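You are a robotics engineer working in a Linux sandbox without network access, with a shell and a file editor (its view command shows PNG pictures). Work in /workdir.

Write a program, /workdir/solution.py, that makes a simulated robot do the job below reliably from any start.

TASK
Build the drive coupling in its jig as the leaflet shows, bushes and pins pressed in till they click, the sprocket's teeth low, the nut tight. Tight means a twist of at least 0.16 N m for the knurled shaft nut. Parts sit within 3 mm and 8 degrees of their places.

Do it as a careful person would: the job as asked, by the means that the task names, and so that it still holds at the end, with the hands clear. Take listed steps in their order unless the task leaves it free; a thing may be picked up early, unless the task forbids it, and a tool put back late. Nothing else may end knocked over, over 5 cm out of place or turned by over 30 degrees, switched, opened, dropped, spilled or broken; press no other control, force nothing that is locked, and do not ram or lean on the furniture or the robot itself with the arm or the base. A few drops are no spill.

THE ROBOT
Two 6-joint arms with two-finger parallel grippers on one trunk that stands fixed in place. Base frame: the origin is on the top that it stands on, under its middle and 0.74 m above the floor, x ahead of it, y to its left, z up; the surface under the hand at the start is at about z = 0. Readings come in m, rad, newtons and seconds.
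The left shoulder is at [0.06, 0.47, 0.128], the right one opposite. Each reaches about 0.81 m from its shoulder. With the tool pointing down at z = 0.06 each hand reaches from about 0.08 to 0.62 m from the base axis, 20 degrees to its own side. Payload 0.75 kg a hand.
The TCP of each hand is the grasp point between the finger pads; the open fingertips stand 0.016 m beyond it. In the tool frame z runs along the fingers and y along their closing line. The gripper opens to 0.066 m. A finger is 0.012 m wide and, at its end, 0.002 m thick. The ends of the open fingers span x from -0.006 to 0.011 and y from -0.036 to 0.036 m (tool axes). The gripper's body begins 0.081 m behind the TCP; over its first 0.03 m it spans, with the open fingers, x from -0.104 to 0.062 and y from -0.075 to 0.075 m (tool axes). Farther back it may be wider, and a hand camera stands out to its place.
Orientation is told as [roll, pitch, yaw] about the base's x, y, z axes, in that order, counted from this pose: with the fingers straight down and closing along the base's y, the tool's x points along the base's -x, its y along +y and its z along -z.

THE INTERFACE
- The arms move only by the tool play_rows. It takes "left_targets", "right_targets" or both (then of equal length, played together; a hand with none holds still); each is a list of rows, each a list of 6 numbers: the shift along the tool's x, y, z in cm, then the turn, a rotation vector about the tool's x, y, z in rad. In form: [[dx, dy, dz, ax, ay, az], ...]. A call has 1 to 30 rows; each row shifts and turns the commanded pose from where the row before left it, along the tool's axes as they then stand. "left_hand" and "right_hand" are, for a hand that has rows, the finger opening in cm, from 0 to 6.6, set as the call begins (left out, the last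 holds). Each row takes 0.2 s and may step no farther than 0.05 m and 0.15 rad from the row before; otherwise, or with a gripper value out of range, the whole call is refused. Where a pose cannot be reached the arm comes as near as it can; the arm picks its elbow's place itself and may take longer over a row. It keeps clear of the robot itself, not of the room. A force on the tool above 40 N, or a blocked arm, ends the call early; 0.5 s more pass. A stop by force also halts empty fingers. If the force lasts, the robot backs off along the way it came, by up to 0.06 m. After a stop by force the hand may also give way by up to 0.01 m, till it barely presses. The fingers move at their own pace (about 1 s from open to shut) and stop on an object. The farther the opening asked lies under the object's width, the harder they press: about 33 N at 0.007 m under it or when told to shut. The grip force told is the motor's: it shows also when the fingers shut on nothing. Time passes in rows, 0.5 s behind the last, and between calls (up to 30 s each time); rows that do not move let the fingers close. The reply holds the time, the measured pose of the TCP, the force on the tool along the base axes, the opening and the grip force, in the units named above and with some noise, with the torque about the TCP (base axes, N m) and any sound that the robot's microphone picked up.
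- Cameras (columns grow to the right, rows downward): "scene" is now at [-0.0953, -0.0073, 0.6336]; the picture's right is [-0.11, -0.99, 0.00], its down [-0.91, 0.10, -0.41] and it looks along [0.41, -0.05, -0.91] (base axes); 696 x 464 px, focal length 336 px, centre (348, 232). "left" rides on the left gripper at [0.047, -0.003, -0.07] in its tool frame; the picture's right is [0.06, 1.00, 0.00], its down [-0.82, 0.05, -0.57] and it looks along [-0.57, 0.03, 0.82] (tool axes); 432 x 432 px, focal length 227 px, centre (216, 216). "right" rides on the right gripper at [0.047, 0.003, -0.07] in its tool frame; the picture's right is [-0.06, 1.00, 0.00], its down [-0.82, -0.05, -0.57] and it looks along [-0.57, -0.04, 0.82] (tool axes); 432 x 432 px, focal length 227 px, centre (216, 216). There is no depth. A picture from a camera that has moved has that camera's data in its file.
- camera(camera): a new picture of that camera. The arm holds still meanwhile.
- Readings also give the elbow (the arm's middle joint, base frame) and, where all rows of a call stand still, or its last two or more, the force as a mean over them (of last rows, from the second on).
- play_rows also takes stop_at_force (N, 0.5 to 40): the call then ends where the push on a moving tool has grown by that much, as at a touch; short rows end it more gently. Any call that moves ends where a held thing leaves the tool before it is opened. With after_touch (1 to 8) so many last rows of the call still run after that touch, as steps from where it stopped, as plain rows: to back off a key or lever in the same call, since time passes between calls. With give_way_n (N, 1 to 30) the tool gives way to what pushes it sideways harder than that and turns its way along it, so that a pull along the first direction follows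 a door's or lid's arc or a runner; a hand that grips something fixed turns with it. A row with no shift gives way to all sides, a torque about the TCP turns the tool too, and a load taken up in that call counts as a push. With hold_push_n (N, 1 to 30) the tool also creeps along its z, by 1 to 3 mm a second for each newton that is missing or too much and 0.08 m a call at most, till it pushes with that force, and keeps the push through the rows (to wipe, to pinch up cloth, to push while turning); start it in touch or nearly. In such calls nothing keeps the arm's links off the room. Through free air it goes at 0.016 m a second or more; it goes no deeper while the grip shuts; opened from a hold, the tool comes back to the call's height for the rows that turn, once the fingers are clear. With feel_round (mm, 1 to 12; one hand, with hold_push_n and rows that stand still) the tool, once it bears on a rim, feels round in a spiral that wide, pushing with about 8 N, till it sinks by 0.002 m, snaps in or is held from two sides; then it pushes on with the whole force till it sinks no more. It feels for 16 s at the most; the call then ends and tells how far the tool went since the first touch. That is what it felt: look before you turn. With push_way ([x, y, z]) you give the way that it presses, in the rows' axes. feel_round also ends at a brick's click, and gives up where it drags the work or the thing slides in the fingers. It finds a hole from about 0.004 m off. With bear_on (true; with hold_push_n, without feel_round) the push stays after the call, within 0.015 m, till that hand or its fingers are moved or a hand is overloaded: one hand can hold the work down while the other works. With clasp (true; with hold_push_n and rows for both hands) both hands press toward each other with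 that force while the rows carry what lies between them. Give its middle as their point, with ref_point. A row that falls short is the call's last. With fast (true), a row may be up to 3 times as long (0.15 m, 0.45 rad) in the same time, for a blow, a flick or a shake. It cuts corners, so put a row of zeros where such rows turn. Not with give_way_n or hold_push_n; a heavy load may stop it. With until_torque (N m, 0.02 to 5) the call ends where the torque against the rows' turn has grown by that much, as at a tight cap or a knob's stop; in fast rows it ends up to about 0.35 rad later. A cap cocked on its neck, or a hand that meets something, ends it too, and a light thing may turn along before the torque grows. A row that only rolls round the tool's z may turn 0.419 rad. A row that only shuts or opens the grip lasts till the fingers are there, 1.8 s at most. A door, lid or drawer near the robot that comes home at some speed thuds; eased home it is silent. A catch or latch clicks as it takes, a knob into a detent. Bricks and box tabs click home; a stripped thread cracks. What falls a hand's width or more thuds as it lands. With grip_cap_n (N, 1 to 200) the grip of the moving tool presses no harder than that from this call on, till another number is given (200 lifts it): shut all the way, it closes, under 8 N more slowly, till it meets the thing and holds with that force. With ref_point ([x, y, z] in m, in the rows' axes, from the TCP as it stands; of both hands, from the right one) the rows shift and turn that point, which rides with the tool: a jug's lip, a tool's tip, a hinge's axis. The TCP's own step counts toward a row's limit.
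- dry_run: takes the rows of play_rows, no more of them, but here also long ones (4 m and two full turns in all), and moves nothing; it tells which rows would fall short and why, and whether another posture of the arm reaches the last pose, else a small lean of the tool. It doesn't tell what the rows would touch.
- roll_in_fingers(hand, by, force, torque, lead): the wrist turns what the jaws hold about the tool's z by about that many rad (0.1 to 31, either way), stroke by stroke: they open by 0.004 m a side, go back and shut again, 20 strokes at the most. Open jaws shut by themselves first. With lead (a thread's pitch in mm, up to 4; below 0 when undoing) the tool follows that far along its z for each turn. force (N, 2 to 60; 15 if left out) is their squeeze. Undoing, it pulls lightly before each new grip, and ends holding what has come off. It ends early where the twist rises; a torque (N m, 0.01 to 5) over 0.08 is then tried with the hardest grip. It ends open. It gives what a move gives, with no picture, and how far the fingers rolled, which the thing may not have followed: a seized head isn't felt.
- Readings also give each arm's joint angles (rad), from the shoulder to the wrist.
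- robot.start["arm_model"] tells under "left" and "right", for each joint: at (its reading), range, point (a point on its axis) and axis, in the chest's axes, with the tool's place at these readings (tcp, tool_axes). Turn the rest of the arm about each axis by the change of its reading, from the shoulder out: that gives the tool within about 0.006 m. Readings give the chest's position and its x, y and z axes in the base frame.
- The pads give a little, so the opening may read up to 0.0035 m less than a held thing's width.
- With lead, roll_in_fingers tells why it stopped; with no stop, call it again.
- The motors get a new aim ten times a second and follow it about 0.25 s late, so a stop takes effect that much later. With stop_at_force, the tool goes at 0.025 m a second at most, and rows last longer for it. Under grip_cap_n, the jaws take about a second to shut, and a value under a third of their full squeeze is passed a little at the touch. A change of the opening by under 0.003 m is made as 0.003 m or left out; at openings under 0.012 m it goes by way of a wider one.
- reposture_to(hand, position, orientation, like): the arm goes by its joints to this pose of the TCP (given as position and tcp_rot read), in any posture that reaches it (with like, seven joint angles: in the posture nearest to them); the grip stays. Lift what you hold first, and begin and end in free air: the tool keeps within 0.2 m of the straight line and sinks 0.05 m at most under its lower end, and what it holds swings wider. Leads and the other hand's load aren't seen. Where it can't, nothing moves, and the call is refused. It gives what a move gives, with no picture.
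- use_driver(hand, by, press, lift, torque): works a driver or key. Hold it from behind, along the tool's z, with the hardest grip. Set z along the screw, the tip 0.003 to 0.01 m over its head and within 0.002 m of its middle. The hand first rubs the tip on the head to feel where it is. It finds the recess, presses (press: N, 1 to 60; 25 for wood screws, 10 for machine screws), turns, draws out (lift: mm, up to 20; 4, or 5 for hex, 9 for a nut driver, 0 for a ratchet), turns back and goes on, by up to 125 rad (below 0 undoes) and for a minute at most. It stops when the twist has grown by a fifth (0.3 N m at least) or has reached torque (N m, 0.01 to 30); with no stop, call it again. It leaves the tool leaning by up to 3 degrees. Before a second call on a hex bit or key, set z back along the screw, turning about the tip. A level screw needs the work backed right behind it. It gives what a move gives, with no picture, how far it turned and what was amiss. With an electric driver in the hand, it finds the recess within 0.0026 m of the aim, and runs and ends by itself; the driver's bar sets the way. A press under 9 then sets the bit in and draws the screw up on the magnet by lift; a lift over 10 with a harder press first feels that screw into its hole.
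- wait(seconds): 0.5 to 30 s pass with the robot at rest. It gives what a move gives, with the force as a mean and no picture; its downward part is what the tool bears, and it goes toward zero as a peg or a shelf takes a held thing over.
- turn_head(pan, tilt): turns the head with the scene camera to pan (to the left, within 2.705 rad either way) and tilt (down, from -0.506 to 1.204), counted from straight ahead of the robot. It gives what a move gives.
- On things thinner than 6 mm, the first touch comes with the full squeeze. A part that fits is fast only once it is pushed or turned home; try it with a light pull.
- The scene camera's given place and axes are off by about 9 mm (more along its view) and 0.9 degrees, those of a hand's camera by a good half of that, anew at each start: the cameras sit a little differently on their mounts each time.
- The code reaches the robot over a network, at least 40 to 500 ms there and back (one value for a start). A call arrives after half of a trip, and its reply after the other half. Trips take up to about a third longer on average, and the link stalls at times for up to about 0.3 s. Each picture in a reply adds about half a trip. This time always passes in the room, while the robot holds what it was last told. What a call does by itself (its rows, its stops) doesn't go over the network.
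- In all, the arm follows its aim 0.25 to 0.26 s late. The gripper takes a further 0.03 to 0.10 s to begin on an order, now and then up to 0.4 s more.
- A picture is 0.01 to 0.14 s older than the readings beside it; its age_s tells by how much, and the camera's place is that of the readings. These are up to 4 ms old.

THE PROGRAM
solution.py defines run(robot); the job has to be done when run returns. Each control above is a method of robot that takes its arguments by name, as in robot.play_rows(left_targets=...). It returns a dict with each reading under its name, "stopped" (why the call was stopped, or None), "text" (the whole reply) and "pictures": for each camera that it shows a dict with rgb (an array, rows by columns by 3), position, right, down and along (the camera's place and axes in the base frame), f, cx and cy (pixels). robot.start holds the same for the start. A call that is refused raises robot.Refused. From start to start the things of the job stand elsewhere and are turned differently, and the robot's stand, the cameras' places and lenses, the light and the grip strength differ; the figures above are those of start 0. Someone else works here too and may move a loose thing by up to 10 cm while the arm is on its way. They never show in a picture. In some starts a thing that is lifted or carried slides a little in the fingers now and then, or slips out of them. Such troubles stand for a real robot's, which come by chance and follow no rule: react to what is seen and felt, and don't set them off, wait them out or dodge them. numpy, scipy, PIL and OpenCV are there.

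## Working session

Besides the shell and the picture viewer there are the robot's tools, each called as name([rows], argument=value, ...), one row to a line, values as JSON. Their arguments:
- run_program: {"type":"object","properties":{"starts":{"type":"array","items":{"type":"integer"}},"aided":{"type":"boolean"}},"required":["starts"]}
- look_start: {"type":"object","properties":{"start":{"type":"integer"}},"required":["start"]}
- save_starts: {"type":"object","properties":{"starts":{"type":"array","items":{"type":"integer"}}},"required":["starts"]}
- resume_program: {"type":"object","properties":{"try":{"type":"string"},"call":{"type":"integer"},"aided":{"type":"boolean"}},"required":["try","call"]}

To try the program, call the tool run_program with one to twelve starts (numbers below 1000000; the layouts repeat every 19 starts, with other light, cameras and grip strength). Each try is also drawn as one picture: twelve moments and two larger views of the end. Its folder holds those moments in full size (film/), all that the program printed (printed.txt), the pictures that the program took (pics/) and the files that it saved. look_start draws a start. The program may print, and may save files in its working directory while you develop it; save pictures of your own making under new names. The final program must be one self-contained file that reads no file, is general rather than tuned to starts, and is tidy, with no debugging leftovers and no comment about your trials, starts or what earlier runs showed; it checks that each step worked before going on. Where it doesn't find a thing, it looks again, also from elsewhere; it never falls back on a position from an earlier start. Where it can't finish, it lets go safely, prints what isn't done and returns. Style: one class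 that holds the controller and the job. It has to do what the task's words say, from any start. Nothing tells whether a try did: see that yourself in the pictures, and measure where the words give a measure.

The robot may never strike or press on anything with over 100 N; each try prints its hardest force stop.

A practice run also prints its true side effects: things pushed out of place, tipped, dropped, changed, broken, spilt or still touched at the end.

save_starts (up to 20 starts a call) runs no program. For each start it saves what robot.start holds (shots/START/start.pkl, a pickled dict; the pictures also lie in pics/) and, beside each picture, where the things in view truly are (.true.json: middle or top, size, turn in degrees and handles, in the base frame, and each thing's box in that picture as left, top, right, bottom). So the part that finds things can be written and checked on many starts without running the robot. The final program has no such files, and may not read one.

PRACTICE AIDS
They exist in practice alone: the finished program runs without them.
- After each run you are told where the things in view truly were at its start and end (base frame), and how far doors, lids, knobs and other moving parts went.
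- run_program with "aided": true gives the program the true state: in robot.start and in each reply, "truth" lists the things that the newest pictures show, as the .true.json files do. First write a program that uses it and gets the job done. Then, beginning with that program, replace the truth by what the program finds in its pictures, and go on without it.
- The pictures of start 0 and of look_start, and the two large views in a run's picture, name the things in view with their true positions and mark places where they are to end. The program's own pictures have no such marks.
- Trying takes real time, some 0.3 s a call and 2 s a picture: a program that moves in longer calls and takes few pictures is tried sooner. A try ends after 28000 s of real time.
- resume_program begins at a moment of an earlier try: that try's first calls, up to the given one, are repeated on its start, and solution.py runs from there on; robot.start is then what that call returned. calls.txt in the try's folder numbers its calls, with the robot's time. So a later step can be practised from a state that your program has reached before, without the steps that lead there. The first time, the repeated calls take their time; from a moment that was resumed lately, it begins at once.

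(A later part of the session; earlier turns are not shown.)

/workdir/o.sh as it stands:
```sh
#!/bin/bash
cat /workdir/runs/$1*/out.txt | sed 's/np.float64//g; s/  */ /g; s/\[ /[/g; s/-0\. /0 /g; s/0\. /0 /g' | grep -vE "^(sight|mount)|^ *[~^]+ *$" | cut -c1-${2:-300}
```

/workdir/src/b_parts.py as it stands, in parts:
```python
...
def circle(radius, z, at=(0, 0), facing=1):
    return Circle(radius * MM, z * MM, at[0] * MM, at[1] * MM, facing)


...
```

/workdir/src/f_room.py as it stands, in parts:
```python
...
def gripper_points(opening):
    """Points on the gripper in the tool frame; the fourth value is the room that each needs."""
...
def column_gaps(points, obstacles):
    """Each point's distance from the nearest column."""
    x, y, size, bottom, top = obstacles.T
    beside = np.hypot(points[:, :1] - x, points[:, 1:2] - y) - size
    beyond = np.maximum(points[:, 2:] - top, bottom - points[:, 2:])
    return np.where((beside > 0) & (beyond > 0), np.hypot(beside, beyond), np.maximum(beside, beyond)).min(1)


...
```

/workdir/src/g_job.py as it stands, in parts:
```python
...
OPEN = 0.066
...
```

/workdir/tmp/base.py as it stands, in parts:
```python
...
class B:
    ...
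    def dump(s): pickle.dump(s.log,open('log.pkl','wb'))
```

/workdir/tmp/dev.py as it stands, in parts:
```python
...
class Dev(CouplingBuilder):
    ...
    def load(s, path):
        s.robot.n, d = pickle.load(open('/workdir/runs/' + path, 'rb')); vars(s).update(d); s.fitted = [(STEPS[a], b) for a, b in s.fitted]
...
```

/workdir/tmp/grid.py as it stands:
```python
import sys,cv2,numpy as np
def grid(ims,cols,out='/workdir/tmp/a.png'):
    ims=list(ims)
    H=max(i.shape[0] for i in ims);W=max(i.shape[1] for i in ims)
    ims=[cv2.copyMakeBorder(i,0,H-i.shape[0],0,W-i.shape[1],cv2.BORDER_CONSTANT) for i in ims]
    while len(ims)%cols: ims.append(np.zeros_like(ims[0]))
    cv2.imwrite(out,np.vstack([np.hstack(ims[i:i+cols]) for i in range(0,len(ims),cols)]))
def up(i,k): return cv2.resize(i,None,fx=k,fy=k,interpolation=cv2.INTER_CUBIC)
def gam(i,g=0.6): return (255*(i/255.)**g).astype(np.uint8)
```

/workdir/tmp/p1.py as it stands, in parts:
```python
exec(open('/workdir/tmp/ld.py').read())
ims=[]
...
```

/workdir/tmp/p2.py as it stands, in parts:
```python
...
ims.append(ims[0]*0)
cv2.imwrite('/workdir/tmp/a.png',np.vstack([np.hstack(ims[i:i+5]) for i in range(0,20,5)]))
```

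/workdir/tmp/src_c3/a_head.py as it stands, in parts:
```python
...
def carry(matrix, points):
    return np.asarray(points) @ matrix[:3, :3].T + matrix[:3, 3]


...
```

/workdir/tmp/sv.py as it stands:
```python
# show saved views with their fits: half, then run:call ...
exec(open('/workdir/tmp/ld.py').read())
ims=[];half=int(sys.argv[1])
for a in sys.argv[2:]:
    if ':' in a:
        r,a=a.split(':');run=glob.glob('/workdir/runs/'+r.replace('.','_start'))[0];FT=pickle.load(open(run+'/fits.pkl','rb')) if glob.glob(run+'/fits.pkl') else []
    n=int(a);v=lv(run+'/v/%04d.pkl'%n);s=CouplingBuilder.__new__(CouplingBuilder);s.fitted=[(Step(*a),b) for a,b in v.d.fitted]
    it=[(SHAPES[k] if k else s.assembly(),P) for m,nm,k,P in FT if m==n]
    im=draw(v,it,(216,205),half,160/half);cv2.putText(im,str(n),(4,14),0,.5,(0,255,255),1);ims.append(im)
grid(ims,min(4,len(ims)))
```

run_program(starts=[12,13,14,15,16,17,18,19,20,21], aided=true)

```text
start 12: the program ran to its end; ended at 161 s after 262 calls; force stops 0; side effects: none; picture: runs/027_start12/film.png
truly, at the start (base frame, m): bronze thrust ring middle [0.054, 0.272, 0.005], turned -164.0 degrees; upper coupling hub middle [0.342, 0.465, 0.039], turned -53.0 degrees; ball bearing middle [0.459, 0.084, 0.006], turned 114.0 degrees; brass distance collar middle [0.495, -0.246, 0.007], turned 24.0 degrees; chain sprocket middle [0.486, -0.142, 0.008], turned 56.0 degrees; rubber bush middle [0.404, 0.131, 0.012], turned -113.0 degrees; drive pin middle [0.299, -0.113, 0.007], turned 82.0 degrees; rubber bush middle [0.12, 0.083, 0.012], turned -160.0 degrees; drive pin middle [0.42, 0.012, 0.007], turned -7.0 degrees; rubber bush middle [0.215, 0.112, 0.012], turned -99.0 degrees; drive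 pin middle [0.255, -0.035, 0.007], turned -137.0 degrees; rubber bush middle [0.27, 0.291, 0.012], turned 119.0 degrees; drive pin middle [0.145, -0.076, 0.007], turned 137.0 degrees; knurled shaft nut middle [0.15, -0.238, 0.008], turned 47.0 degrees; lower coupling hub middle [0.31, 0.1, 0.043], turned -90.0 degrees; pin block middle [0.39, -0.14, 0.015], turned -90.0 degrees
truly, at the end (base frame, m): bronze thrust ring middle [0.054, 0.272, 0.005], turned -164.0 degrees; upper coupling hub middle [0.342, 0.465, 0.039], turned -53.0 degrees; ball bearing middle [0.459, 0.084, 0.006], turned 114.0 degrees; brass distance collar middle [0.495, -0.246, 0.007], turned 24.0 degrees; chain sprocket middle [0.486, -0.142, 0.008], turned 56.0 degrees; rubber bush middle [0.404, 0.131, 0.012], turned -113.0 degrees; drive pin middle [0.299, -0.113, 0.007], turned 82.0 degrees; rubber bush middle [0.12, 0.083, 0.012], turned -160.0 degrees; drive pin middle [0.42, 0.012, 0.007], turned -7.0 degrees; rubber bush middle [0.215, 0.112, 0.012], turned -99.0 degrees; drive pin middle [0.255, -0.035, 0.007], turned -137.0 degrees; rubber bush middle [0.27, 0.291, 0.012], turned 119.0 degrees; drive pin middle [0.145, -0.076, 0.007], turned 137.0 degrees; knurled shaft nut middle [0.15, -0.238, 0.008], turned 47.0 degrees; ear defenders middle [0.61, -0.4, 0.041], turned -20.0 degrees; parts bin middle [0.59, 0.62, 0.063], turned -92.0 degrees

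start 13: the program ran to its end; ended at 203 s after 260 calls; force stops 0; side effects: none; picture: runs/027_start13/film.png
truly, at the start (base frame, m): bronze thrust ring middle [0.095, 0.175, 0.005], turned -49.0 degrees; upper coupling hub middle [0.332, 0.201, 0.039], turned -11.0 degrees; ball bearing middle [0.171, -0.05, 0.006], turned -124.0 degrees; brass distance collar middle [0.396, 0.094, 0.007], turned 88.0 degrees; chain sprocket middle [0.276, -0.384, 0.008], turned -97.0 degrees; rubber bush middle [0.179, 0.394, 0.012], turned 81.0 degrees; drive pin middle [0.27, -0.077, 0.007], turned -43.0 degrees; rubber bush middle [0.211, 0.217, 0.012], turned 139.0 degrees; drive pin middle [0.36, 0.042, 0.007], turned -96.0 degrees; rubber bush middle [0.158, 0.249, 0.012], turned 176.0 degrees; drive pin middle [0.417, -0.193, 0.007], turned -56.0 degrees; rubber bush middle [0.028, 0.148, 0.012], turned 138.0 degrees; drive pin middle [0.395, -0.352, 0.007], turned 78.0 degrees; knurled shaft nut middle [0.255, -0.279, 0.008], turned 37.0 degrees; lower coupling hub middle [0.26, 0.05, 0.043], turned -90.0 degrees; pin block middle [0.34, -0.19, 0.015], turned -90.0 degrees
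truly, at the end (base frame, m): bronze thrust ring middle [0.095, 0.175, 0.005], turned -49.0 degrees; upper coupling hub middle [0.332, 0.201, 0.039], turned -11.0 degrees; ball bearing middle [0.171, -0.05, 0.006], turned -124.0 degrees; brass distance collar middle [0.396, 0.094, 0.007], turned 88.0 degrees; chain sprocket middle [0.276, -0.384, 0.008], turned -97.0 degrees; rubber bush middle [0.179, 0.394, 0.012], turned 81.0 degrees; drive pin middle [0.27, -0.077, 0.007], turned -43.0 degrees; rubber bush middle [0.211, 0.217, 0.012], turned 139.0 degrees; drive pin middle [0.36, 0.042, 0.007], turned -96.0 degrees; rubber bush middle [0.158, 0.249, 0.012], turned 176.0 degrees; drive pin middle [0.417, -0.193, 0.007], turned -56.0 degrees; rubber bush middle [0.028, 0.148, 0.012], turned 138.0 degrees; drive pin middle [0.395, -0.352, 0.007], turned 78.0 degrees; knurled shaft nut middle [0.255, -0.279, 0.008], turned 37.0 degrees; ear defenders middle [0.56, -0.45, 0.041], turned -20.0 degrees; parts bin middle [0.54, 0.57, 0.063], turned -92.0 degrees

start 14: the program ran to its end; ended at 162 s after 262 calls; force stops 0; side effects: none; picture: runs/027_start14/film.png
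truly, at the start (base frame, m): bronze thrust ring middle [0.148, 0.203, 0.005], turned -1.0 degrees; upper coupling hub middle [0.389, 0.228, 0.039], turned 175.0 degrees; ball bearing middle [0.451, 0.066, 0.006], turned -9.0 degrees; brass distance collar middle [0.447, -0.142, 0.007], turned 98.0 degrees; chain sprocket middle [0.115, -0.209, 0.008], turned -137.0 degrees; rubber bush middle [0.268, 0.108, 0.012], turned -166.0 degrees; drive pin middle [0.29, -0.199, 0.007], turned 22.0 degrees; rubber bush middle [0.322, 0.108, 0.012], turned -115.0 degrees; drive pin middle [0.252, -0.302, 0.007], turned -170.0 degrees; rubber bush middle [0.4, 0.11, 0.012], turned 158.0 degrees; drive pin middle [0.447, -0.092, 0.007], turned -80.0 degrees; rubber bush middle [0.258, 0.157, 0.012], turned 22.0 degrees; drive pin middle [0.352, -0.084, 0.011], turned -89.0 degrees; knurled shaft nut middle [0.186, 0.124, 0.008], turned -157.0 degrees; lower coupling hub middle [0.31, 0.0, 0.043], turned -90.0 degrees; pin block middle [0.39, -0.24, 0.015], turned -90.0 degrees
truly, at the end (base frame, m): bronze thrust ring middle [0.148, 0.203, 0.005], turned -1.0 degrees; upper coupling hub middle [0.389, 0.228, 0.039], turned 175.0 degrees; ball bearing middle [0.451, 0.066, 0.006], turned -9.0 degrees; brass distance collar middle [0.447, -0.142, 0.007], turned 98.0 degrees; chain sprocket middle [0.115, -0.209, 0.008], turned -137.0 degrees; rubber bush middle [0.268, 0.108, 0.012], turned -166.0 degrees; drive pin middle [0.29, -0.199, 0.007], turned 22.0 degrees; rubber bush middle [0.322, 0.108, 0.012], turned -115.0 degrees; drive pin middle [0.252, -0.302, 0.007], turned -170.0 degrees; rubber bush middle [0.4, 0.11, 0.012], turned 158.0 degrees; drive pin middle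 [0.447, -0.092, 0.007], turned -80.0 degrees; rubber bush middle [0.258, 0.157, 0.012], turned 22.0 degrees; drive pin middle [0.352, -0.084, 0.011], turned -89.0 degrees; knurled shaft nut middle [0.186, 0.124, 0.008], turned -157.0 degrees; pin block middle [0.39, -0.24, 0.015], turned -90.0 degrees; parts bin middle [0.59, 0.52, 0.063], turned -92.0 degrees

start 15: the program ran to its end; ended at 151 s after 262 calls; force stops 0; side effects: none; picture: runs/027_start15/film.png
truly, at the start (base frame, m): bronze thrust ring middle [0.37, 0.192, 0.005], turned -91.0 degrees; upper coupling hub middle [0.219, 0.335, 0.039], turned -84.0 degrees; ball bearing middle [0.199, -0.05, 0.006], turned 161.0 degrees; brass distance collar middle [0.316, -0.216, 0.007], turned 93.0 degrees; chain sprocket middle [0.247, -0.183, 0.008], turned 104.0 degrees; rubber bush middle [0.347, 0.117, 0.012], turned 170.0 degrees; drive pin middle [0.147, -0.172, 0.007], turned 155.0 degrees; rubber bush middle [0.144, 0.09, 0.012], turned -153.0 degrees; drive pin middle [0.132, -0.265, 0.007], turned 64.0 degrees; rubber bush middle [0.417, -0.031, 0.012], turned 174.0 degrees; drive pin middle [0.443, -0.096, 0.007], turned 69.0 degrees; rubber bush middle [0.296, 0.24, 0.012], turned -74.0 degrees; drive pin middle [0.271, -0.116, 0.007], turned -62.0 degrees; knurled shaft nut middle [0.362, -0.384, 0.008], turned 62.0 degrees; lower coupling hub middle [0.31, 0.0, 0.043], turned -90.0 degrees; pin block middle [0.39, -0.24, 0.015], turned -90.0 degrees
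truly, at the end (base frame, m): bronze thrust ring middle [0.37, 0.192, 0.005], turned -91.0 degrees; upper coupling hub middle [0.219, 0.335, 0.039], turned -84.0 degrees; ball bearing middle [0.199, -0.05, 0.006], turned 161.0 degrees; brass distance collar middle [0.316, -0.216, 0.007], turned 93.0 degrees; chain sprocket middle [0.247, -0.183, 0.008], turned 104.0 degrees; rubber bush middle [0.347, 0.117, 0.012], turned 170.0 degrees; drive pin middle [0.147, -0.172, 0.007], turned 155.0 degrees; rubber bush middle [0.144, 0.09, 0.012], turned -153.0 degrees; drive pin middle [0.132, -0.265, 0.007], turned 64.0 degrees; rubber bush middle [0.417, -0.031, 0.012], turned 174.0 degrees; drive pin middle [0.443, -0.096, 0.007], turned 69.0 degrees; rubber bush middle [0.296, 0.24, 0.012], turned -74.0 degrees; drive pin middle [0.271, -0.116, 0.007], turned -62.0 degrees; knurled shaft nut middle [0.362, -0.384, 0.008], turned 62.0 degrees; pin block middle [0.39, -0.24, 0.015], turned -90.0 degrees; parts bin middle [0.59, 0.52, 0.063], turned -92.0 degrees

start 16: the program ran to its end; ended at 130 s after 262 calls; force stops 0; side effects: none; picture: runs/027_start16/film.png
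truly, at the start (base frame, m): bronze thrust ring middle [0.157, 0.204, 0.005], turned -70.0 degrees; upper coupling hub middle [0.39, 0.391, 0.039], turned 60.0 degrees; ball bearing middle [-0.005, -0.11, 0.006], turned -115.0 degrees; brass distance collar middle [0.253, -0.058, 0.007], turned -114.0 degrees; chain sprocket middle [0.446, -0.202, 0.008], turned 3.0 degrees; rubber bush middle [0.365, 0.163, 0.012], turned 141.0 degrees; drive pin middle [0.284, 0.249, 0.007], turned 92.0 degrees; rubber bush middle [0.018, 0.211, 0.012], turned 168.0 degrees; drive pin middle [0.089, -0.187, 0.007], turned -71.0 degrees; rubber bush middle [0.316, 0.108, 0.012], turned 117.0 degrees; drive pin middle [0.346, 0.029, 0.007], turned -87.0 degrees; rubber bush middle [0.171, 0.402, 0.012], turned 80.0 degrees; drive pin middle [0.124, -0.08, 0.007], turned 39.0 degrees; knurled shaft nut middle [0.101, 0.062, 0.008], turned -68.0 degrees; leaflet middle [0.498, 0.086, 0.133], turned -89.0 degrees; lower coupling hub middle [0.21, 0.05, 0.043], turned -90.0 degrees
truly, at the end (base frame, m): bronze thrust ring middle [0.157, 0.204, 0.005], turned -70.0 degrees; upper coupling hub middle [0.39, 0.391, 0.039], turned 60.0 degrees; ball bearing middle [-0.005, -0.11, 0.006], turned -115.0 degrees; brass distance collar middle [0.253, -0.058, 0.007], turned -114.0 degrees; chain sprocket middle [0.446, -0.202, 0.008], turned 3.0 degrees; rubber bush middle [0.365, 0.163, 0.012], turned 141.0 degrees; drive pin middle [0.284, 0.249, 0.007], turned 92.0 degrees; rubber bush middle [0.018, 0.211, 0.012], turned 168.0 degrees; drive pin middle [0.089, -0.187, 0.007], turned -71.0 degrees; rubber bush middle [0.316, 0.108, 0.012], turned 117.0 degrees; drive pin middle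 [0.346, 0.029, 0.007], turned -87.0 degrees; rubber bush middle [0.171, 0.402, 0.012], turned 80.0 degrees; drive pin middle [0.124, -0.08, 0.007], turned 39.0 degrees; knurled shaft nut middle [0.101, 0.062, 0.008], turned -68.0 degrees; ear defenders middle [0.51, -0.45, 0.041], turned -20.0 degrees; parts bin middle [0.49, 0.57, 0.063], turned -92.0 degrees

start 17: the program ran to its end; ended at 187 s after 261 calls; force stops 0; side effects: none; picture: runs/027_start17/film.png
truly, at the start (base frame, m): bronze thrust ring middle [0.43, 0.147, 0.005], turned 0.0 degrees; upper coupling hub middle [0.39, 0.451, 0.039], turned -1.0 degrees; ball bearing middle [0.483, -0.181, 0.006], turned 25.0 degrees; brass distance collar middle [0.191, -0.231, 0.007], turned -173.0 degrees; chain sprocket middle [0.06, -0.098, 0.008], turned 176.0 degrees; rubber bush middle [0.197, 0.175, 0.012], turned 129.0 degrees; drive pin middle [0.209, 0.023, 0.007], turned 153.0 degrees; rubber bush middle [0.383, 0.3, 0.012], turned -160.0 degrees; drive pin middle [0.28, -0.091, 0.007], turned -158.0 degrees; rubber bush middle [0.167, 0.254, 0.012], turned -56.0 degrees; drive pin middle [0.261, -0.191, 0.007], turned -70.0 degrees; rubber bush middle [0.231, 0.442, 0.012], turned 91.0 degrees; drive pin middle [0.553, -0.17, 0.007], turned -63.0 degrees; knurled shaft nut middle [0.362, 0.002, 0.008], turned 132.0 degrees; lower coupling hub middle [0.31, 0.1, 0.043], turned -90.0 degrees; pin block middle [0.39, -0.14, 0.015], turned -90.0 degrees
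truly, at the end (base frame, m): bronze thrust ring middle [0.43, 0.147, 0.005], turned 0.0 degrees; upper coupling hub middle [0.39, 0.451, 0.039], turned -1.0 degrees; ball bearing middle [0.483, -0.181, 0.006], turned 25.0 degrees; brass distance collar middle [0.191, -0.231, 0.007], turned -173.0 degrees; chain sprocket middle [0.06, -0.098, 0.008], turned 176.0 degrees; rubber bush middle [0.197, 0.175, 0.012], turned 129.0 degrees; drive pin middle [0.209, 0.023, 0.007], turned 153.0 degrees; rubber bush middle [0.383, 0.3, 0.012], turned -160.0 degrees; drive pin middle [0.28, -0.091, 0.007], turned -158.0 degrees; rubber bush middle [0.167, 0.254, 0.012], turned -56.0 degrees; drive pin middle [0.261, -0.191, 0.007], turned -70.0 degrees; rubber bush middle [0.231, 0.442, 0.012], turned 91.0 degrees; drive pin middle [0.553, -0.17, 0.007], turned -63.0 degrees; knurled shaft nut middle [0.362, 0.002, 0.008], turned 132.0 degrees; ear defenders middle [0.61, -0.4, 0.041], turned -20.0 degrees; parts bin middle [0.59, 0.62, 0.063], turned -92.0 degrees

start 18: the program ran to its end; ended at 155 s after 264 calls; force stops 0; side effects: none; picture: runs/027_start18/film.png
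truly, at the start (base frame, m): bronze thrust ring middle [0.184, 0.147, 0.005], turned -61.0 degrees; upper coupling hub middle [0.503, 0.384, 0.039], turned -54.0 degrees; ball bearing middle [0.57, -0.266, 0.006], turned 167.0 degrees; brass distance collar middle [0.245, -0.133, 0.007], turned -117.0 degrees; chain sprocket middle [0.17, -0.082, 0.008], turned 145.0 degrees; rubber bush middle [0.093, 0.163, 0.012], turned -53.0 degrees; drive pin middle [0.366, -0.343, 0.007], turned -158.0 degrees; rubber bush middle [0.318, 0.305, 0.012], turned 8.0 degrees; drive pin middle [0.481, 0.02, 0.007], turned -89.0 degrees; rubber bush middle [0.425, 0.165, 0.012], turned 177.0 degrees; drive pin middle [0.359, -0.219, 0.007], turned -51.0 degrees; rubber bush middle [0.255, 0.361, 0.012], turned 139.0 degrees; drive pin middle [0.085, -0.113, 0.007], turned 154.0 degrees; knurled shaft nut middle [0.47, 0.077, 0.008], turned 16.0 degrees; lower coupling hub middle [0.36, 0.05, 0.043], turned -90.0 degrees; pin block middle [0.44, -0.19, 0.015], turned -90.0 degrees
truly, at the end (base frame, m): bronze thrust ring middle [0.184, 0.147, 0.005], turned -61.0 degrees; upper coupling hub middle [0.503, 0.384, 0.039], turned -54.0 degrees; ball bearing middle [0.57, -0.266, 0.006], turned 167.0 degrees; brass distance collar middle [0.245, -0.133, 0.007], turned -117.0 degrees; chain sprocket middle [0.17, -0.082, 0.008], turned 145.0 degrees; rubber bush middle [0.093, 0.163, 0.012], turned -53.0 degrees; drive pin middle [0.366, -0.343, 0.007], turned -158.0 degrees; rubber bush middle [0.318, 0.305, 0.012], turned 8.0 degrees; drive pin middle [0.481, 0.02, 0.007], turned -89.0 degrees; rubber bush middle [0.425, 0.165, 0.012], turned 177.0 degrees; drive pin middle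 [0.359, -0.219, 0.007], turned -51.0 degrees; rubber bush middle [0.255, 0.361, 0.012], turned 139.0 degrees; drive pin middle [0.085, -0.113, 0.007], turned 154.0 degrees; knurled shaft nut middle [0.47, 0.077, 0.008], turned 16.0 degrees; pin block middle [0.44, -0.19, 0.015], turned -90.0 degrees; ear defenders middle [0.66, -0.45, 0.041], turned -20.0 degrees

start 19: the program ran to its end; ended at 165 s after 262 calls; force stops 0; side effects: none; picture: runs/027_start19/film.png
truly, at the start (base frame, m): bronze thrust ring middle [0.465, 0.053, 0.005], turned -46.0 degrees; upper coupling hub middle [0.386, 0.205, 0.039], turned 179.0 degrees; ball bearing middle [0.175, 0.0, 0.006], turned 164.0 degrees; brass distance collar middle [0.106, -0.12, 0.007], turned -110.0 degrees; chain sprocket middle [0.265, -0.163, 0.008], turned 26.0 degrees; rubber bush middle [0.195, 0.239, 0.012], turned 93.0 degrees; drive pin middle [0.25, -0.271, 0.007], turned -180.0 degrees; rubber bush middle [0.211, 0.342, 0.012], turned 84.0 degrees; drive pin middle [0.401, -0.081, 0.007], turned 104.0 degrees; rubber bush middle [0.262, 0.311, 0.012], turned 134.0 degrees; drive pin middle [0.4, 0.062, 0.007], turned 35.0 degrees; rubber bush middle [0.201, 0.143, 0.012], turned 103.0 degrees; drive pin middle [0.315, -0.294, 0.007], turned -137.0 degrees; knurled shaft nut middle [0.309, -0.442, 0.008], turned -56.0 degrees; lower coupling hub middle [0.31, 0.0, 0.043], turned -90.0 degrees; leaflet middle [0.61, 0.017, 0.133], turned -91.0 degrees
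truly, at the end (base frame, m): bronze thrust ring middle [0.465, 0.053, 0.005], turned -46.0 degrees; upper coupling hub middle [0.386, 0.205, 0.039], turned 179.0 degrees; ball bearing middle [0.175, 0.0, 0.006], turned 164.0 degrees; brass distance collar middle [0.106, -0.12, 0.007], turned -110.0 degrees; chain sprocket middle [0.265, -0.163, 0.008], turned 26.0 degrees; rubber bush middle [0.195, 0.239, 0.012], turned 93.0 degrees; drive pin middle [0.25, -0.271, 0.007], turned -180.0 degrees; rubber bush middle [0.211, 0.342, 0.012], turned 84.0 degrees; drive pin middle [0.401, -0.081, 0.007], turned 104.0 degrees; rubber bush middle [0.262, 0.311, 0.012], turned 134.0 degrees; drive pin middle [0.4, 0.062, 0.007], turned 35.0 degrees; rubber bush middle [0.201, 0.143, 0.012], turned 103.0 degrees; drive pin middle [0.315, -0.294, 0.007], turned -137.0 degrees; knurled shaft nut middle [0.309, -0.442, 0.008], turned -56.0 degrees; pin block middle [0.39, -0.24, 0.015], turned -90.0 degrees; parts bin middle [0.59, 0.52, 0.063], turned -92.0 degrees

start 20: the program ran to its end; ended at 191 s after 260 calls; force stops 0; side effects: none; picture: runs/027_start20/film.png
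truly, at the start (base frame, m): bronze thrust ring middle [0.098, -0.053, 0.005], turned -61.0 degrees; upper coupling hub middle [0.366, 0.334, 0.039], turned 139.0 degrees; ball bearing middle [0.156, 0.172, 0.006], turned 83.0 degrees; brass distance collar middle [0.21, -0.212, 0.007], turned 9.0 degrees; chain sprocket middle [0.176, -0.119, 0.008], turned -164.0 degrees; rubber bush middle [0.109, 0.35, 0.012], turned 175.0 degrees; drive pin middle [0.4, -0.337, 0.007], turned -102.0 degrees; rubber bush middle [0.071, 0.223, 0.012], turned -26.0 degrees; drive pin middle [0.013, -0.107, 0.007], turned -65.0 degrees; rubber bush middle [0.198, 0.12, 0.012], turned -100.0 degrees; drive pin middle [0.371, 0.038, 0.007], turned -103.0 degrees; rubber bush middle [0.315, 0.163, 0.012], turned 138.0 degrees; drive pin middle [0.338, -0.006, 0.007], turned 117.0 degrees; knurled shaft nut middle [0.029, -0.174, 0.008], turned -128.0 degrees; leaflet middle [0.504, -0.048, 0.133], turned -88.0 degrees; lower coupling hub middle [0.21, 0.0, 0.043], turned -90.0 degrees
truly, at the end (base frame, m): bronze thrust ring middle [0.098, -0.053, 0.005], turned -61.0 degrees; upper coupling hub middle [0.366, 0.334, 0.039], turned 139.0 degrees; ball bearing middle [0.156, 0.172, 0.006], turned 83.0 degrees; brass distance collar middle [0.21, -0.212, 0.007], turned 9.0 degrees; chain sprocket middle [0.176, -0.119, 0.008], turned -164.0 degrees; rubber bush middle [0.109, 0.35, 0.012], turned 175.0 degrees; drive pin middle [0.4, -0.337, 0.007], turned -102.0 degrees; rubber bush middle [0.071, 0.223, 0.012], turned -26.0 degrees; drive pin middle [0.013, -0.107, 0.007], turned -65.0 degrees; rubber bush middle [0.198, 0.12, 0.012], turned -100.0 degrees; drive pin middle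 [0.371, 0.038, 0.007], turned -103.0 degrees; rubber bush middle [0.315, 0.163, 0.012], turned 138.0 degrees; drive pin middle [0.338, -0.006, 0.007], turned 117.0 degrees; knurled shaft nut middle [0.029, -0.174, 0.008], turned -128.0 degrees; parts bin middle [0.49, 0.52, 0.063], turned -92.0 degrees; ear defenders middle [0.51, -0.5, 0.041], turned -20.0 degrees

start 21: the program ran to its end; ended at 153 s after 267 calls; force stops 0; side effects: none; picture: runs/027_start21/film.png
truly, at the start (base frame, m): bronze thrust ring middle [0.317, 0.042, 0.005], turned 151.0 degrees; upper coupling hub middle [0.277, 0.433, 0.039], turned 49.0 degrees; ball bearing middle [0.319, 0.241, 0.006], turned 37.0 degrees; brass distance collar middle [0.291, -0.288, 0.007], turned -132.0 degrees; chain sprocket middle [0.103, -0.288, 0.008], turned 99.0 degrees; rubber bush middle [0.079, 0.213, 0.012], turned -134.0 degrees; drive pin middle [0.161, -0.118, 0.007], turned -72.0 degrees; rubber bush middle [0.099, 0.344, 0.012], turned -39.0 degrees; drive pin middle [0.176, -0.057, 0.007], turned 173.0 degrees; rubber bush middle [0.139, 0.203, 0.012], turned 156.0 degrees; drive pin middle [0.232, -0.156, 0.007], turned -48.0 degrees; rubber bush middle [0.049, 0.281, 0.012], turned 39.0 degrees; drive pin middle [0.185, -0.208, 0.007], turned 6.0 degrees; knurled shaft nut middle [0.124, -0.17, 0.008], turned 86.0 degrees; leaflet middle [0.503, 0.121, 0.133], turned -84.0 degrees; lower coupling hub middle [0.21, 0.1, 0.043], turned -90.0 degrees
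truly, at the end (base frame, m): bronze thrust ring middle [0.317, 0.042, 0.005], turned 151.0 degrees; upper coupling hub middle [0.277, 0.433, 0.039], turned 49.0 degrees; ball bearing middle [0.319, 0.241, 0.006], turned 37.0 degrees; brass distance collar middle [0.291, -0.288, 0.007], turned -132.0 degrees; chain sprocket middle [0.103, -0.288, 0.008], turned 99.0 degrees; rubber bush middle [0.079, 0.213, 0.012], turned -134.0 degrees; drive pin middle [0.161, -0.118, 0.007], turned -72.0 degrees; rubber bush middle [0.099, 0.344, 0.012], turned -39.0 degrees; drive pin middle [0.176, -0.057, 0.007], turned 173.0 degrees; rubber bush middle [0.139, 0.203, 0.012], turned 156.0 degrees; drive pin middle [0.232, -0.156, 0.007], turned -48.0 degrees; rubber bush middle [0.049, 0.281, 0.012], turned 39.0 degrees; drive pin middle [0.185, -0.208, 0.007], turned 6.0 degrees; knurled shaft nut middle [0.124, -0.17, 0.008], turned 86.0 degrees; ear defenders middle [0.51, -0.4, 0.041], turned -20.0 degrees; parts bin middle [0.49, 0.62, 0.063], turned -92.0 degrees
```

```bash
cd /workdir && cat > tmp/p3.py <<'E'
exec(open('/workdir/tmp/ld.py').read())
D=sum((pickle.load(open(f,'rb')) for f in glob.glob('/workdir/runs/027_*/dry.pkl')),[])
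import collections,re
C=collections.Counter(re.sub(r'[\d.]+','#',d[3]['text'])[:260] for d in D)
for k,n in C.most_common(9): print(n,k)
print(D[0][3])
E
python3 tmp/p3.py
```

```text
1561 every row is in reach
162 left hand would fall short: row # (row #: the arm would meet the robot's body; short by # m and # rad; no clear posture reaches the last pose from here)
148 right hand would fall short: row # (row #: the arm would meet the robot's body; short by # m and # rad; no clear posture reaches the last pose from here)
30 left hand would fall short: row #, # (row #: the arm would meet the robot's body; short by # m and # rad; no clear posture reaches the last pose from here)
29 right hand would fall short: row #, # (row #: the arm would meet the robot's body; short by # m and # rad; no clear posture reaches the last pose from here)
23 right hand would fall short: row # (row #: the arm would meet the robot's body; short by # m and # rad; no clear posture reaches the last pose from here; it does with the tool turned by [-#, -#, -#] rad about the base axes)
22 left hand would fall short: row # (row #: the arm would meet the robot's body; short by # m and # rad; no clear posture reaches the last pose from here; it does with the tool turned by [-#, #, #] rad about the base axes)
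21 right hand would fall short: row # (row #: the arm would meet the robot's body; short by # m and # rad; no clear posture reaches the last pose from here; it does with the tool turned by [#, #, -#] rad about the base axes)
20 left hand would fall short: row # (row #: the arm would meet the robot's body; short by # m and # rad; no clear posture reaches the last pose from here; it does with the tool turned by [-#, -#, #] rad about the base axes)
{'stopped': None, 'text': 'every row is in reach', 'every row is in reach': '', 'truth': [{'name': 'bronze thrust ring', 'centre': [0.148, 0.203, 0.005], 'size': [0.044, 0.044, 0.009], 'yaw': -1.0, 'tilt': 0, 'foot_top_z': [0.0, 0.009]}, {'name': 'upper coupling hub', 'centre': [0.389, 0.228, 0.039], 'size': [0.11, 0.11, 0.078], 'yaw': 175.0, 'tilt': 0, 'foot_top_z': [0.0, 0.078]}, {'name': 'ball bearing', 'centre': [0.451, 0.066, 0.006], 'size': [0.035, 0.035, 0.011], 'yaw': -9.0, 'tilt': 0, 'foot_top_z': [0.0, 0.011]}, {'name': 'brass distance collar', 'centre': [0.447, -0.142, 0.007], 'size': [0.025, 0.025, 0.014], 'yaw': 98.0, 'tilt': 0, 'foot_top_z': [0.0, 0.014]}, {'name': 'chain sprocket', 'centre': [0.115, -0.209, 0.008], 'size': [0.051, 0.051, 0.016], 'yaw': -137.0, 'tilt': 0, 'foot_top_z': [0.0, 0.016]}, {'name': 'rubber bush', 'centre': [0.268, 0.108, 0.012], 'size': [0.024, 0.024, 0.024], 'yaw': -166.0, 'tilt': 0, 'foot_top_z': [0.0, 0.025]}, {'name': 'drive pin', 'centre': [0.29, -0.199, 0.007], 'size': [0.017, 0.017, 0.047], 'yaw': 22.0, 'tilt': 84, 'foot_top_z': [-0.005, 0.02]}, {'name': 'rubber bush', 'centre': [0.322, 0.108, 0.012], 'size': [0.024, 0.024, 0.024], 'yaw': -115.0, 'tilt': 0, 'foot_top_z': [0.0, 0.025]}, {'name': 'drive pin', 'centre': [0.252, -0.302, 0.007], 'size': [0.017, 0.017, 0.047], 'yaw': -170.0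, 'tilt': 84, 'foot_top_z': [-0.005, 0.02]}, {'name': 'rubber bush', 'centre': [0.4, 0.11, 0.012], 'size': [0.024, 0.024, 0.024], 'yaw': 158.0, 'tilt': 0, 'foot_top_z': [0.0, 0.025]}, {'name': 'drive pin', 'centre': [0.447, -0.092, 0.007], 'size': [0.017, 0.017, 0.047], 'yaw': -80.0, 'tilt': 84, 'foot_top_z': [-0.005, 0.02]}, {'name': 'rubber bush', 'centre': [0.258, 0.157, 0.012], 'size': [0.024, 0.024, 0.024], 'yaw': 22.0, 'tilt': 0, 'foot_top_z': [0.0, 0.025]}, {'name': 'drive pin', 'centre': [0.352, -0.084, 0.011], 'size': [0.017, 0.017, 0.047], 'yaw': -89.0, 'tilt': 97, 'foot_top_z': [0.0, 0.023]}, {'name': 'knurled shaft nut', 'centre': [0.186, 0.124, 0.008], 'size': [0.029, 0.029, 0.016], 'yaw': -157.0, 'tilt': 0, 'foot_top_z': [0.0, 0.016]}, {'name': 'pin block', 'centre': [0.39, -0.24, 0.015], 'size': [0.2, 0.044, 0.03], 'yaw': -90.0, 'tilt': 0, 'foot_top_z': [0.0, 0.03]}, {'name': 'parts bin', 'centre': [0.59, 0.52, 0.063], 'size': [0.15, 0.235, 0.125], 'yaw': -92.0, 'tilt': 0, 'foot_top_z': [0.0, 0.125], 'handles': [[0.475, 0.524, 0.065]]}]}
```

```bash
cd /workdir && cat > tmp/p3.py <<'E'
exec(open('/workdir/tmp/ld.py').read())
D=sum((pickle.load(open(f,'rb')) for f in glob.glob('/workdir/runs/027_*/dry.pkl')),[])
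import collections,re
print(collections.Counter(re.sub(r'[\d.]+','#',d[3]['text'].split('(row')[-1].split(';')[0])[:100] for d in D))
R=[]
for hand,T,g,r in D:
    t=r['text'];bad='body' in t
    if not bad and 'every' not in t: continue
    R.append((hand,T,g,bad,abs(T[1,3])>.21 ))
pickle.dump(R,open('/workdir/tmp/dry.pkl','wb'))
for near in (0,1):
    print('base' if near else 'post',[(round(lo,2),'%d/%d'%(sum(r[3] for r in R if r[4]==near and lo<=r[2]<lo+.01),sum(1 for r in R if r[4]==near and lo<=r[2]<lo+.01))) for lo in np.arange(-.03,.07,.01)])
im=np.full((500,1400,3),255,np.uint8)
for hand,T,g,bad,_ in R:
    if g<0: continue
    p=lambda v:(int(700-v[1]*1000),int(320-v[0]*1000));a=T[:3,3];b=carry(T,(0,0,-.1))
    cv2.line(im,p(a),p(b),(0,0,255) if bad else (0,200,0),1);cv2.circle(im,p(a),2,(0,0,255) if bad else (0,200,0),-1)
    if bad: cv2.line(im,p(b),p(carry(T,(-.1,0,-.1))),(255,0,0),1)
cv2.imwrite('/workdir/tmp/a.png',im)
E
python3 tmp/p3.py
```

```text
Counter({'every row is in reach': 1561, " #: the arm would meet the robot's body": 639})
post [(np.float64(-0.03), '91/131'), (np.float64(-0.02), '54/119'), (np.float64(-0.01), '15/119'), (np.float64(0.0), '7/97'), (np.float64(0.01), '0/97'), (np.float64(0.02), '0/87'), (np.float64(0.03), '0/83'), (np.float64(0.04), '0/87'), (np.float64(0.05), '0/60'), (np.float64(0.06), '0/66')]
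base [(np.float64(-0.03), '143/156'), (np.float64(-0.02), '144/162'), (np.float64(-0.01), '101/154'), (np.float64(0.0), '53/151'), (np.float64(0.01), '18/107'), (np.float64(0.02), '12/115'), (np.float64(0.03), '1/95'), (np.float64(0.04), '0/106'), (np.float64(0.05), '0/104'), (np.float64(0.06), '0/104')]
```

View /workdir/tmp/a.png

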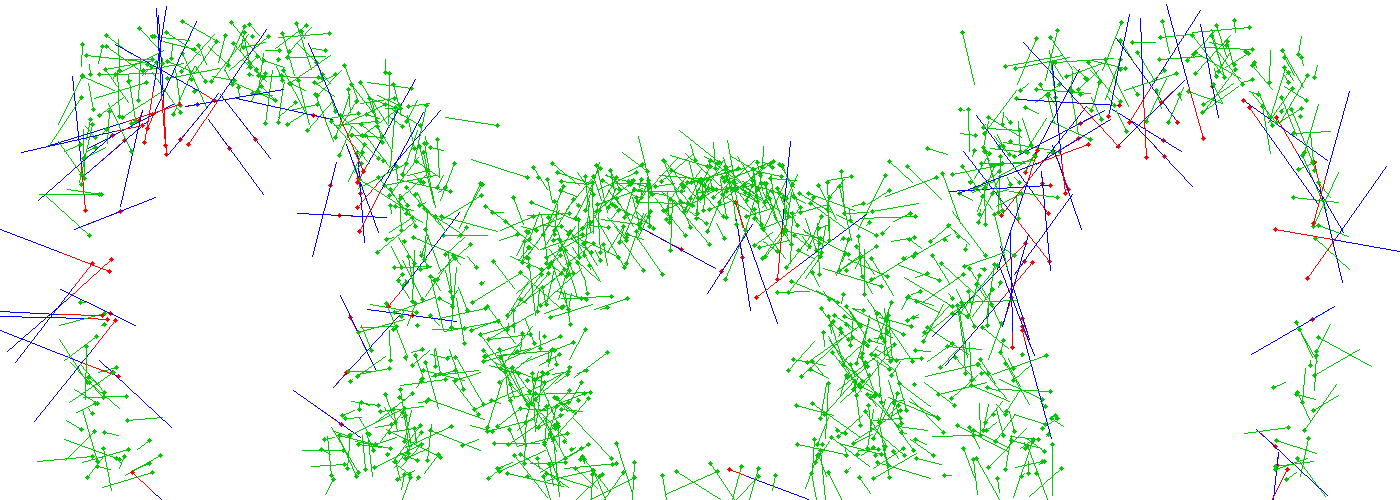

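```bash
cd /workdir && cat > tmp/p4.py <<'E'
exec(open('/workdir/tmp/ld.py').read())
from scipy.optimize import minimize,differential_evolution
R=pickle.load(open('/workdir/tmp/dry.pkl','rb'));G=gripper_points(OPEN)
for near in (1,0):
    S=[r for r in R if r[4]==near]
    Pt=np.array([carry(r[1],G[:,:3])*[1,np.sign(r[1][1,3]) if near else 1,1] for r in S]);bad=np.array([r[3] for r in S])
    def cols(p):
        if near: return np.array([(.06,.47,p[0],0,p[1]),(.06,.47,p[2],0,p[3]),(p[4],.47,p[5],0,p[6])])
        return np.array([(0,0,p[0],0,p[1]),(0,0,p[2],0,.12)]+[(-p[3]*z+p[5],0,p[4],z-.05,z+.05) for z in np.arange(0.1, 0.4, 0.07)])
    def g(p): return (column_gaps(Pt.reshape(-1,3),cols(p)).reshape(len(S),-1)-G[:,3]*p[-1]).min(1)
    def loss(p):
        x=g(p)*1e3*np.where(bad,1,-1);return (np.logaddexp(0,x/2)*np.where(bad,3,1)).sum()
    p0=[.12,.03,.085,.16,-.08,.08,.08,1] if near else [.055,.02,.04,.4,.04,0,1]
    p=minimize(loss,p0,method='Nelder-Mead',options=dict(maxfev=500,initial_simplex=np.vstack([p0,p0+np.diag(np.abs(p0)*.25+.005)]))).x;x=g(p)
    print(p.round(3).tolist(),[(round(lo*1e3),'%d/%d'%(bad[(x>=lo)&(x<lo+.005)].sum(),((x>=lo)&(x<lo+.005)).sum())) for lo in np.arange(-.02,.03,.005)])
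E
python3 tmp/p4.py
```

```text
[0.116, 0.089, 0.089, 0.019, -0.094, 0.074, 0.089, -0.502] [(-20, '58/58'), (-15, '64/66'), (-10, '67/79'), (-5, '42/77'), (0, '10/73'), (5, '0/80'), (10, '0/60'), (15, '0/66'), (20, '0/51'), (25, '0/53')]
[0.059, 0.055, 0.038, 0.593, 0.043, 0.041, -1.624] [(-20, '34/35'), (-15, '37/42'), (-10, '34/44'), (-5, '13/51'), (0, '11/75'), (5, '5/43'), (10, '1/46'), (15, '0/47'), (20, '0/50'), (25, '1/48')]
```

```bash
cd /workdir && ls runs/026_start1 runs/026_start1/film | head -30 | tr '\n' ' '; sed -n '600,606p' runs/026_start1/calls.txt | cut -c1-250; ./o.sh 026_start10 200 | sed -n '/## collar/,$p' | head -12;  ./o.sh 026_start6 200 | sed -n '/## pin right cost 1.0 lean 30 \[-0.12/,$p' | head -32; ./o.sh 026_start1/ 200 | head -0; grep -v "stops so" runs/026_start1/out.txt | sed -n '/SEARCH pin/,$p' | cut -c1-120 | head -20
```

```text
runs/026_start1: calls.txt film film.png fits.pkl out.txt pics printed.txt solution.py st_01.pkl st_02.pkl st_03.pkl st_04.pkl st_05.pkl st_06.pkl st_07.pkl st_08.pkl st_09.pkl v  runs/026_start1/film: 00_0s.png 01_74s.png 02_127s.png 03_245s.png 04_429s.png 05_628s.png 06_729s.png 07_959s.png 08_1140s.png 600 1049.9 s play_rows
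601 1050.8 s reposture_to
602 1052.2 s play_rows
603 1053.7 s play_rows
604 1058.3 s play_rows
605 1058.4 s camera
606 1066.1 s play_rows
## collar right cost 1.2 lean 15 [0.53 -0.31] ov 0.82 cpu 4.8
 measure 620 q 0.82 [-6.7 -1.3 -1.8 0 ]
 measure 622 q 0.72 [0.2 0 -0.8 0 ]
the hand is held up
## collar right cost 1.2 lean 15 [0.53 -0.31] ov 0.82 cpu 4.8
 measure 645 q 0.85 [-7.1 -1.3 -1.9 0 ]
 measure 647 q 0.67 [1.1 -0.1 -1.1 0 ]
the hand is held up
## collar right cost 1.2 lean 15 [0.53 -0.31] ov 0.82 cpu 4.9
 measure 670 q 0.83 [-6.7 -1.6 -1.9 0 ]
 measure 672 q 0.64 [0.8 -0.1 -0.8 0 ]
the hand is held up
## pin right cost 1.0 lean 30 [-0.12 -0.11] ov 0.76 ('put', array([0.21, 0.1 ])) cpu 3.7
 measure 432 q 0.63 [-0.6 1.9 -0.1 1. ]
 measure 434 q 0.63 [-0.8 0.6 0 0.1]
the hand is held up
## pin right cost 1.0 lean 30 [-0.12 -0.11] ov 0.76 ('put', array([0.21, 0.1 ])) cpu 3.7
 measure 459 q 0.59 [-1.6 2.8 -0.1 -1.9]
 measure 461 q 0.69 [-0.3 0.1 -0.1 0.2]
the hand is held up
## pin right cost 1.0 lean 30 [-0.12 -0.11] ov 0.78 ('put', array([0.21, 0.1 ])) cpu 3.5
 measure 486 q 0.64 [-1.1 2.6 -0.1 -1.2]
 measure 488 q 0.67 [0.2 0.1 -0.1 2. ]
the hand is held up
## pin right cost 1.0 lean 30 [-0.12 -0.11] ov 0.76 ('put', array([0.21, 0.1 ])) cpu 3.6
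 measure 513 q 0.58 [-1.4 3.1 -0.1 -1.8]
 measure 515 q 0.67 [0 0 -0.2 0.7]
the hand is held up
## pin right cost 1.0 lean 30 [-0.12 -0.11] ov 0.76 ('put', array([0.21, 0.1 ])) cpu 3.5
 measure 541 q 0.57 [-1.6 2.6 -0.1 -0.6]
 measure 543 q 0.63 [0.4 0.1 -0.2 2.3]
the hand is held up
## pin right cost 1.7 lean 15 [-0.12 -0.11] ov 0.79 ('put', array([0.17, 0.11])) cpu 3.7
 measure 570 q 0.75 [-1.3 3. -0.1 -0.9]
 measure 572 q 0.85 [0.2 -0.6 0 1.2]
 grip 581 0.0155 33.6 tip z 3.8
 held 583 q 0.76 [0.2 -0.6 2.4 0 3.8 -0.2]
== 07 call 588
## pin left cost 1.0 lean 30 [0.14 0.09] ov 0.84 cpu 0.4
 measure 594 q 0.66 [0.8 1.8 0 -1. ]
 measure 596 q 0.77 [0 -0.6 0 0.3]
 grip 603 0.0155 33.3 tip z 3.9
 held 605 q 0.88 [0.1 -0.4 -0.5 0 0.2 0.2]
 held 608 q 0.78 [-0.1 0.3 0 0 0 -0.5]
   SEARCH pin 551 577 [array([ 0.05, -0.1 ])]
## pin right cost 13.9 lean 30 [ 0.05 -0.1 ] ov 0.81 ('put', array([ 0.12, -0.13])) cpu 3.4
   measure 581 q 0.57 [ 0.2 -1.7  0.  -3.5]
   measure 583 q 0.46 [ 0.   1.7 -0.   4.9]
the hand is held up
## pin right cost 19.3 lean 30 [ 0.05 -0.1 ] ov 0.81 ('put', array([ 0.12, -0.13])) cpu 3.2
   measure 607 q 0.54 [-0.1 -1.1 -0.1 -3.4]
   measure 609 q 0.55 [ 0.6 -0.8 -0.  -2.3]
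the hand is held up
## pin right cost 1.2 lean 30 [ 0.05 -0.11] ov 0.81 ('put', array([ 0.12, -0.13])) cpu 3.2
   measure 632 q 0.67 [-0.7 -0.   0.   0.1]
   measure 634 q 0.54 [ 0.   0.2 -0.1  0.1]
the hand is held up
## pin right cost 1.3 lean 30 [ 0.05 -0.11] ov 0.81 ('put', array([ 0.12, -0.13])) cpu 3.1
   measure 659 q 0.59 [ 0.1 -0.3  0.1 -0.4]
   measure 661 q 0.48 [-0.1  0.4 -0.1  0.8]
the hand is held up
## pin right cost 1.3 lean 30 [ 0.05 -0.11] ov 0.81 ('put', array([ 0.12, -0.13])) cpu 3.2
   measure 684 q 0.60 [ 0.2 -0.2 -0.1 -0.4]
   measure 686 q 0.52 [0.1 0.  0.2 0. ]cat: '/workdir/runs/026_start1/*/out.txt': No such file or directory
```

```bash
cd /workdir && python3 tmp/sv.py 110 026.1:581 583 632 634 026.10:620 622 026.6:432 434 026.4:447 454 026.3:448 569
```

```text
(no output)
```

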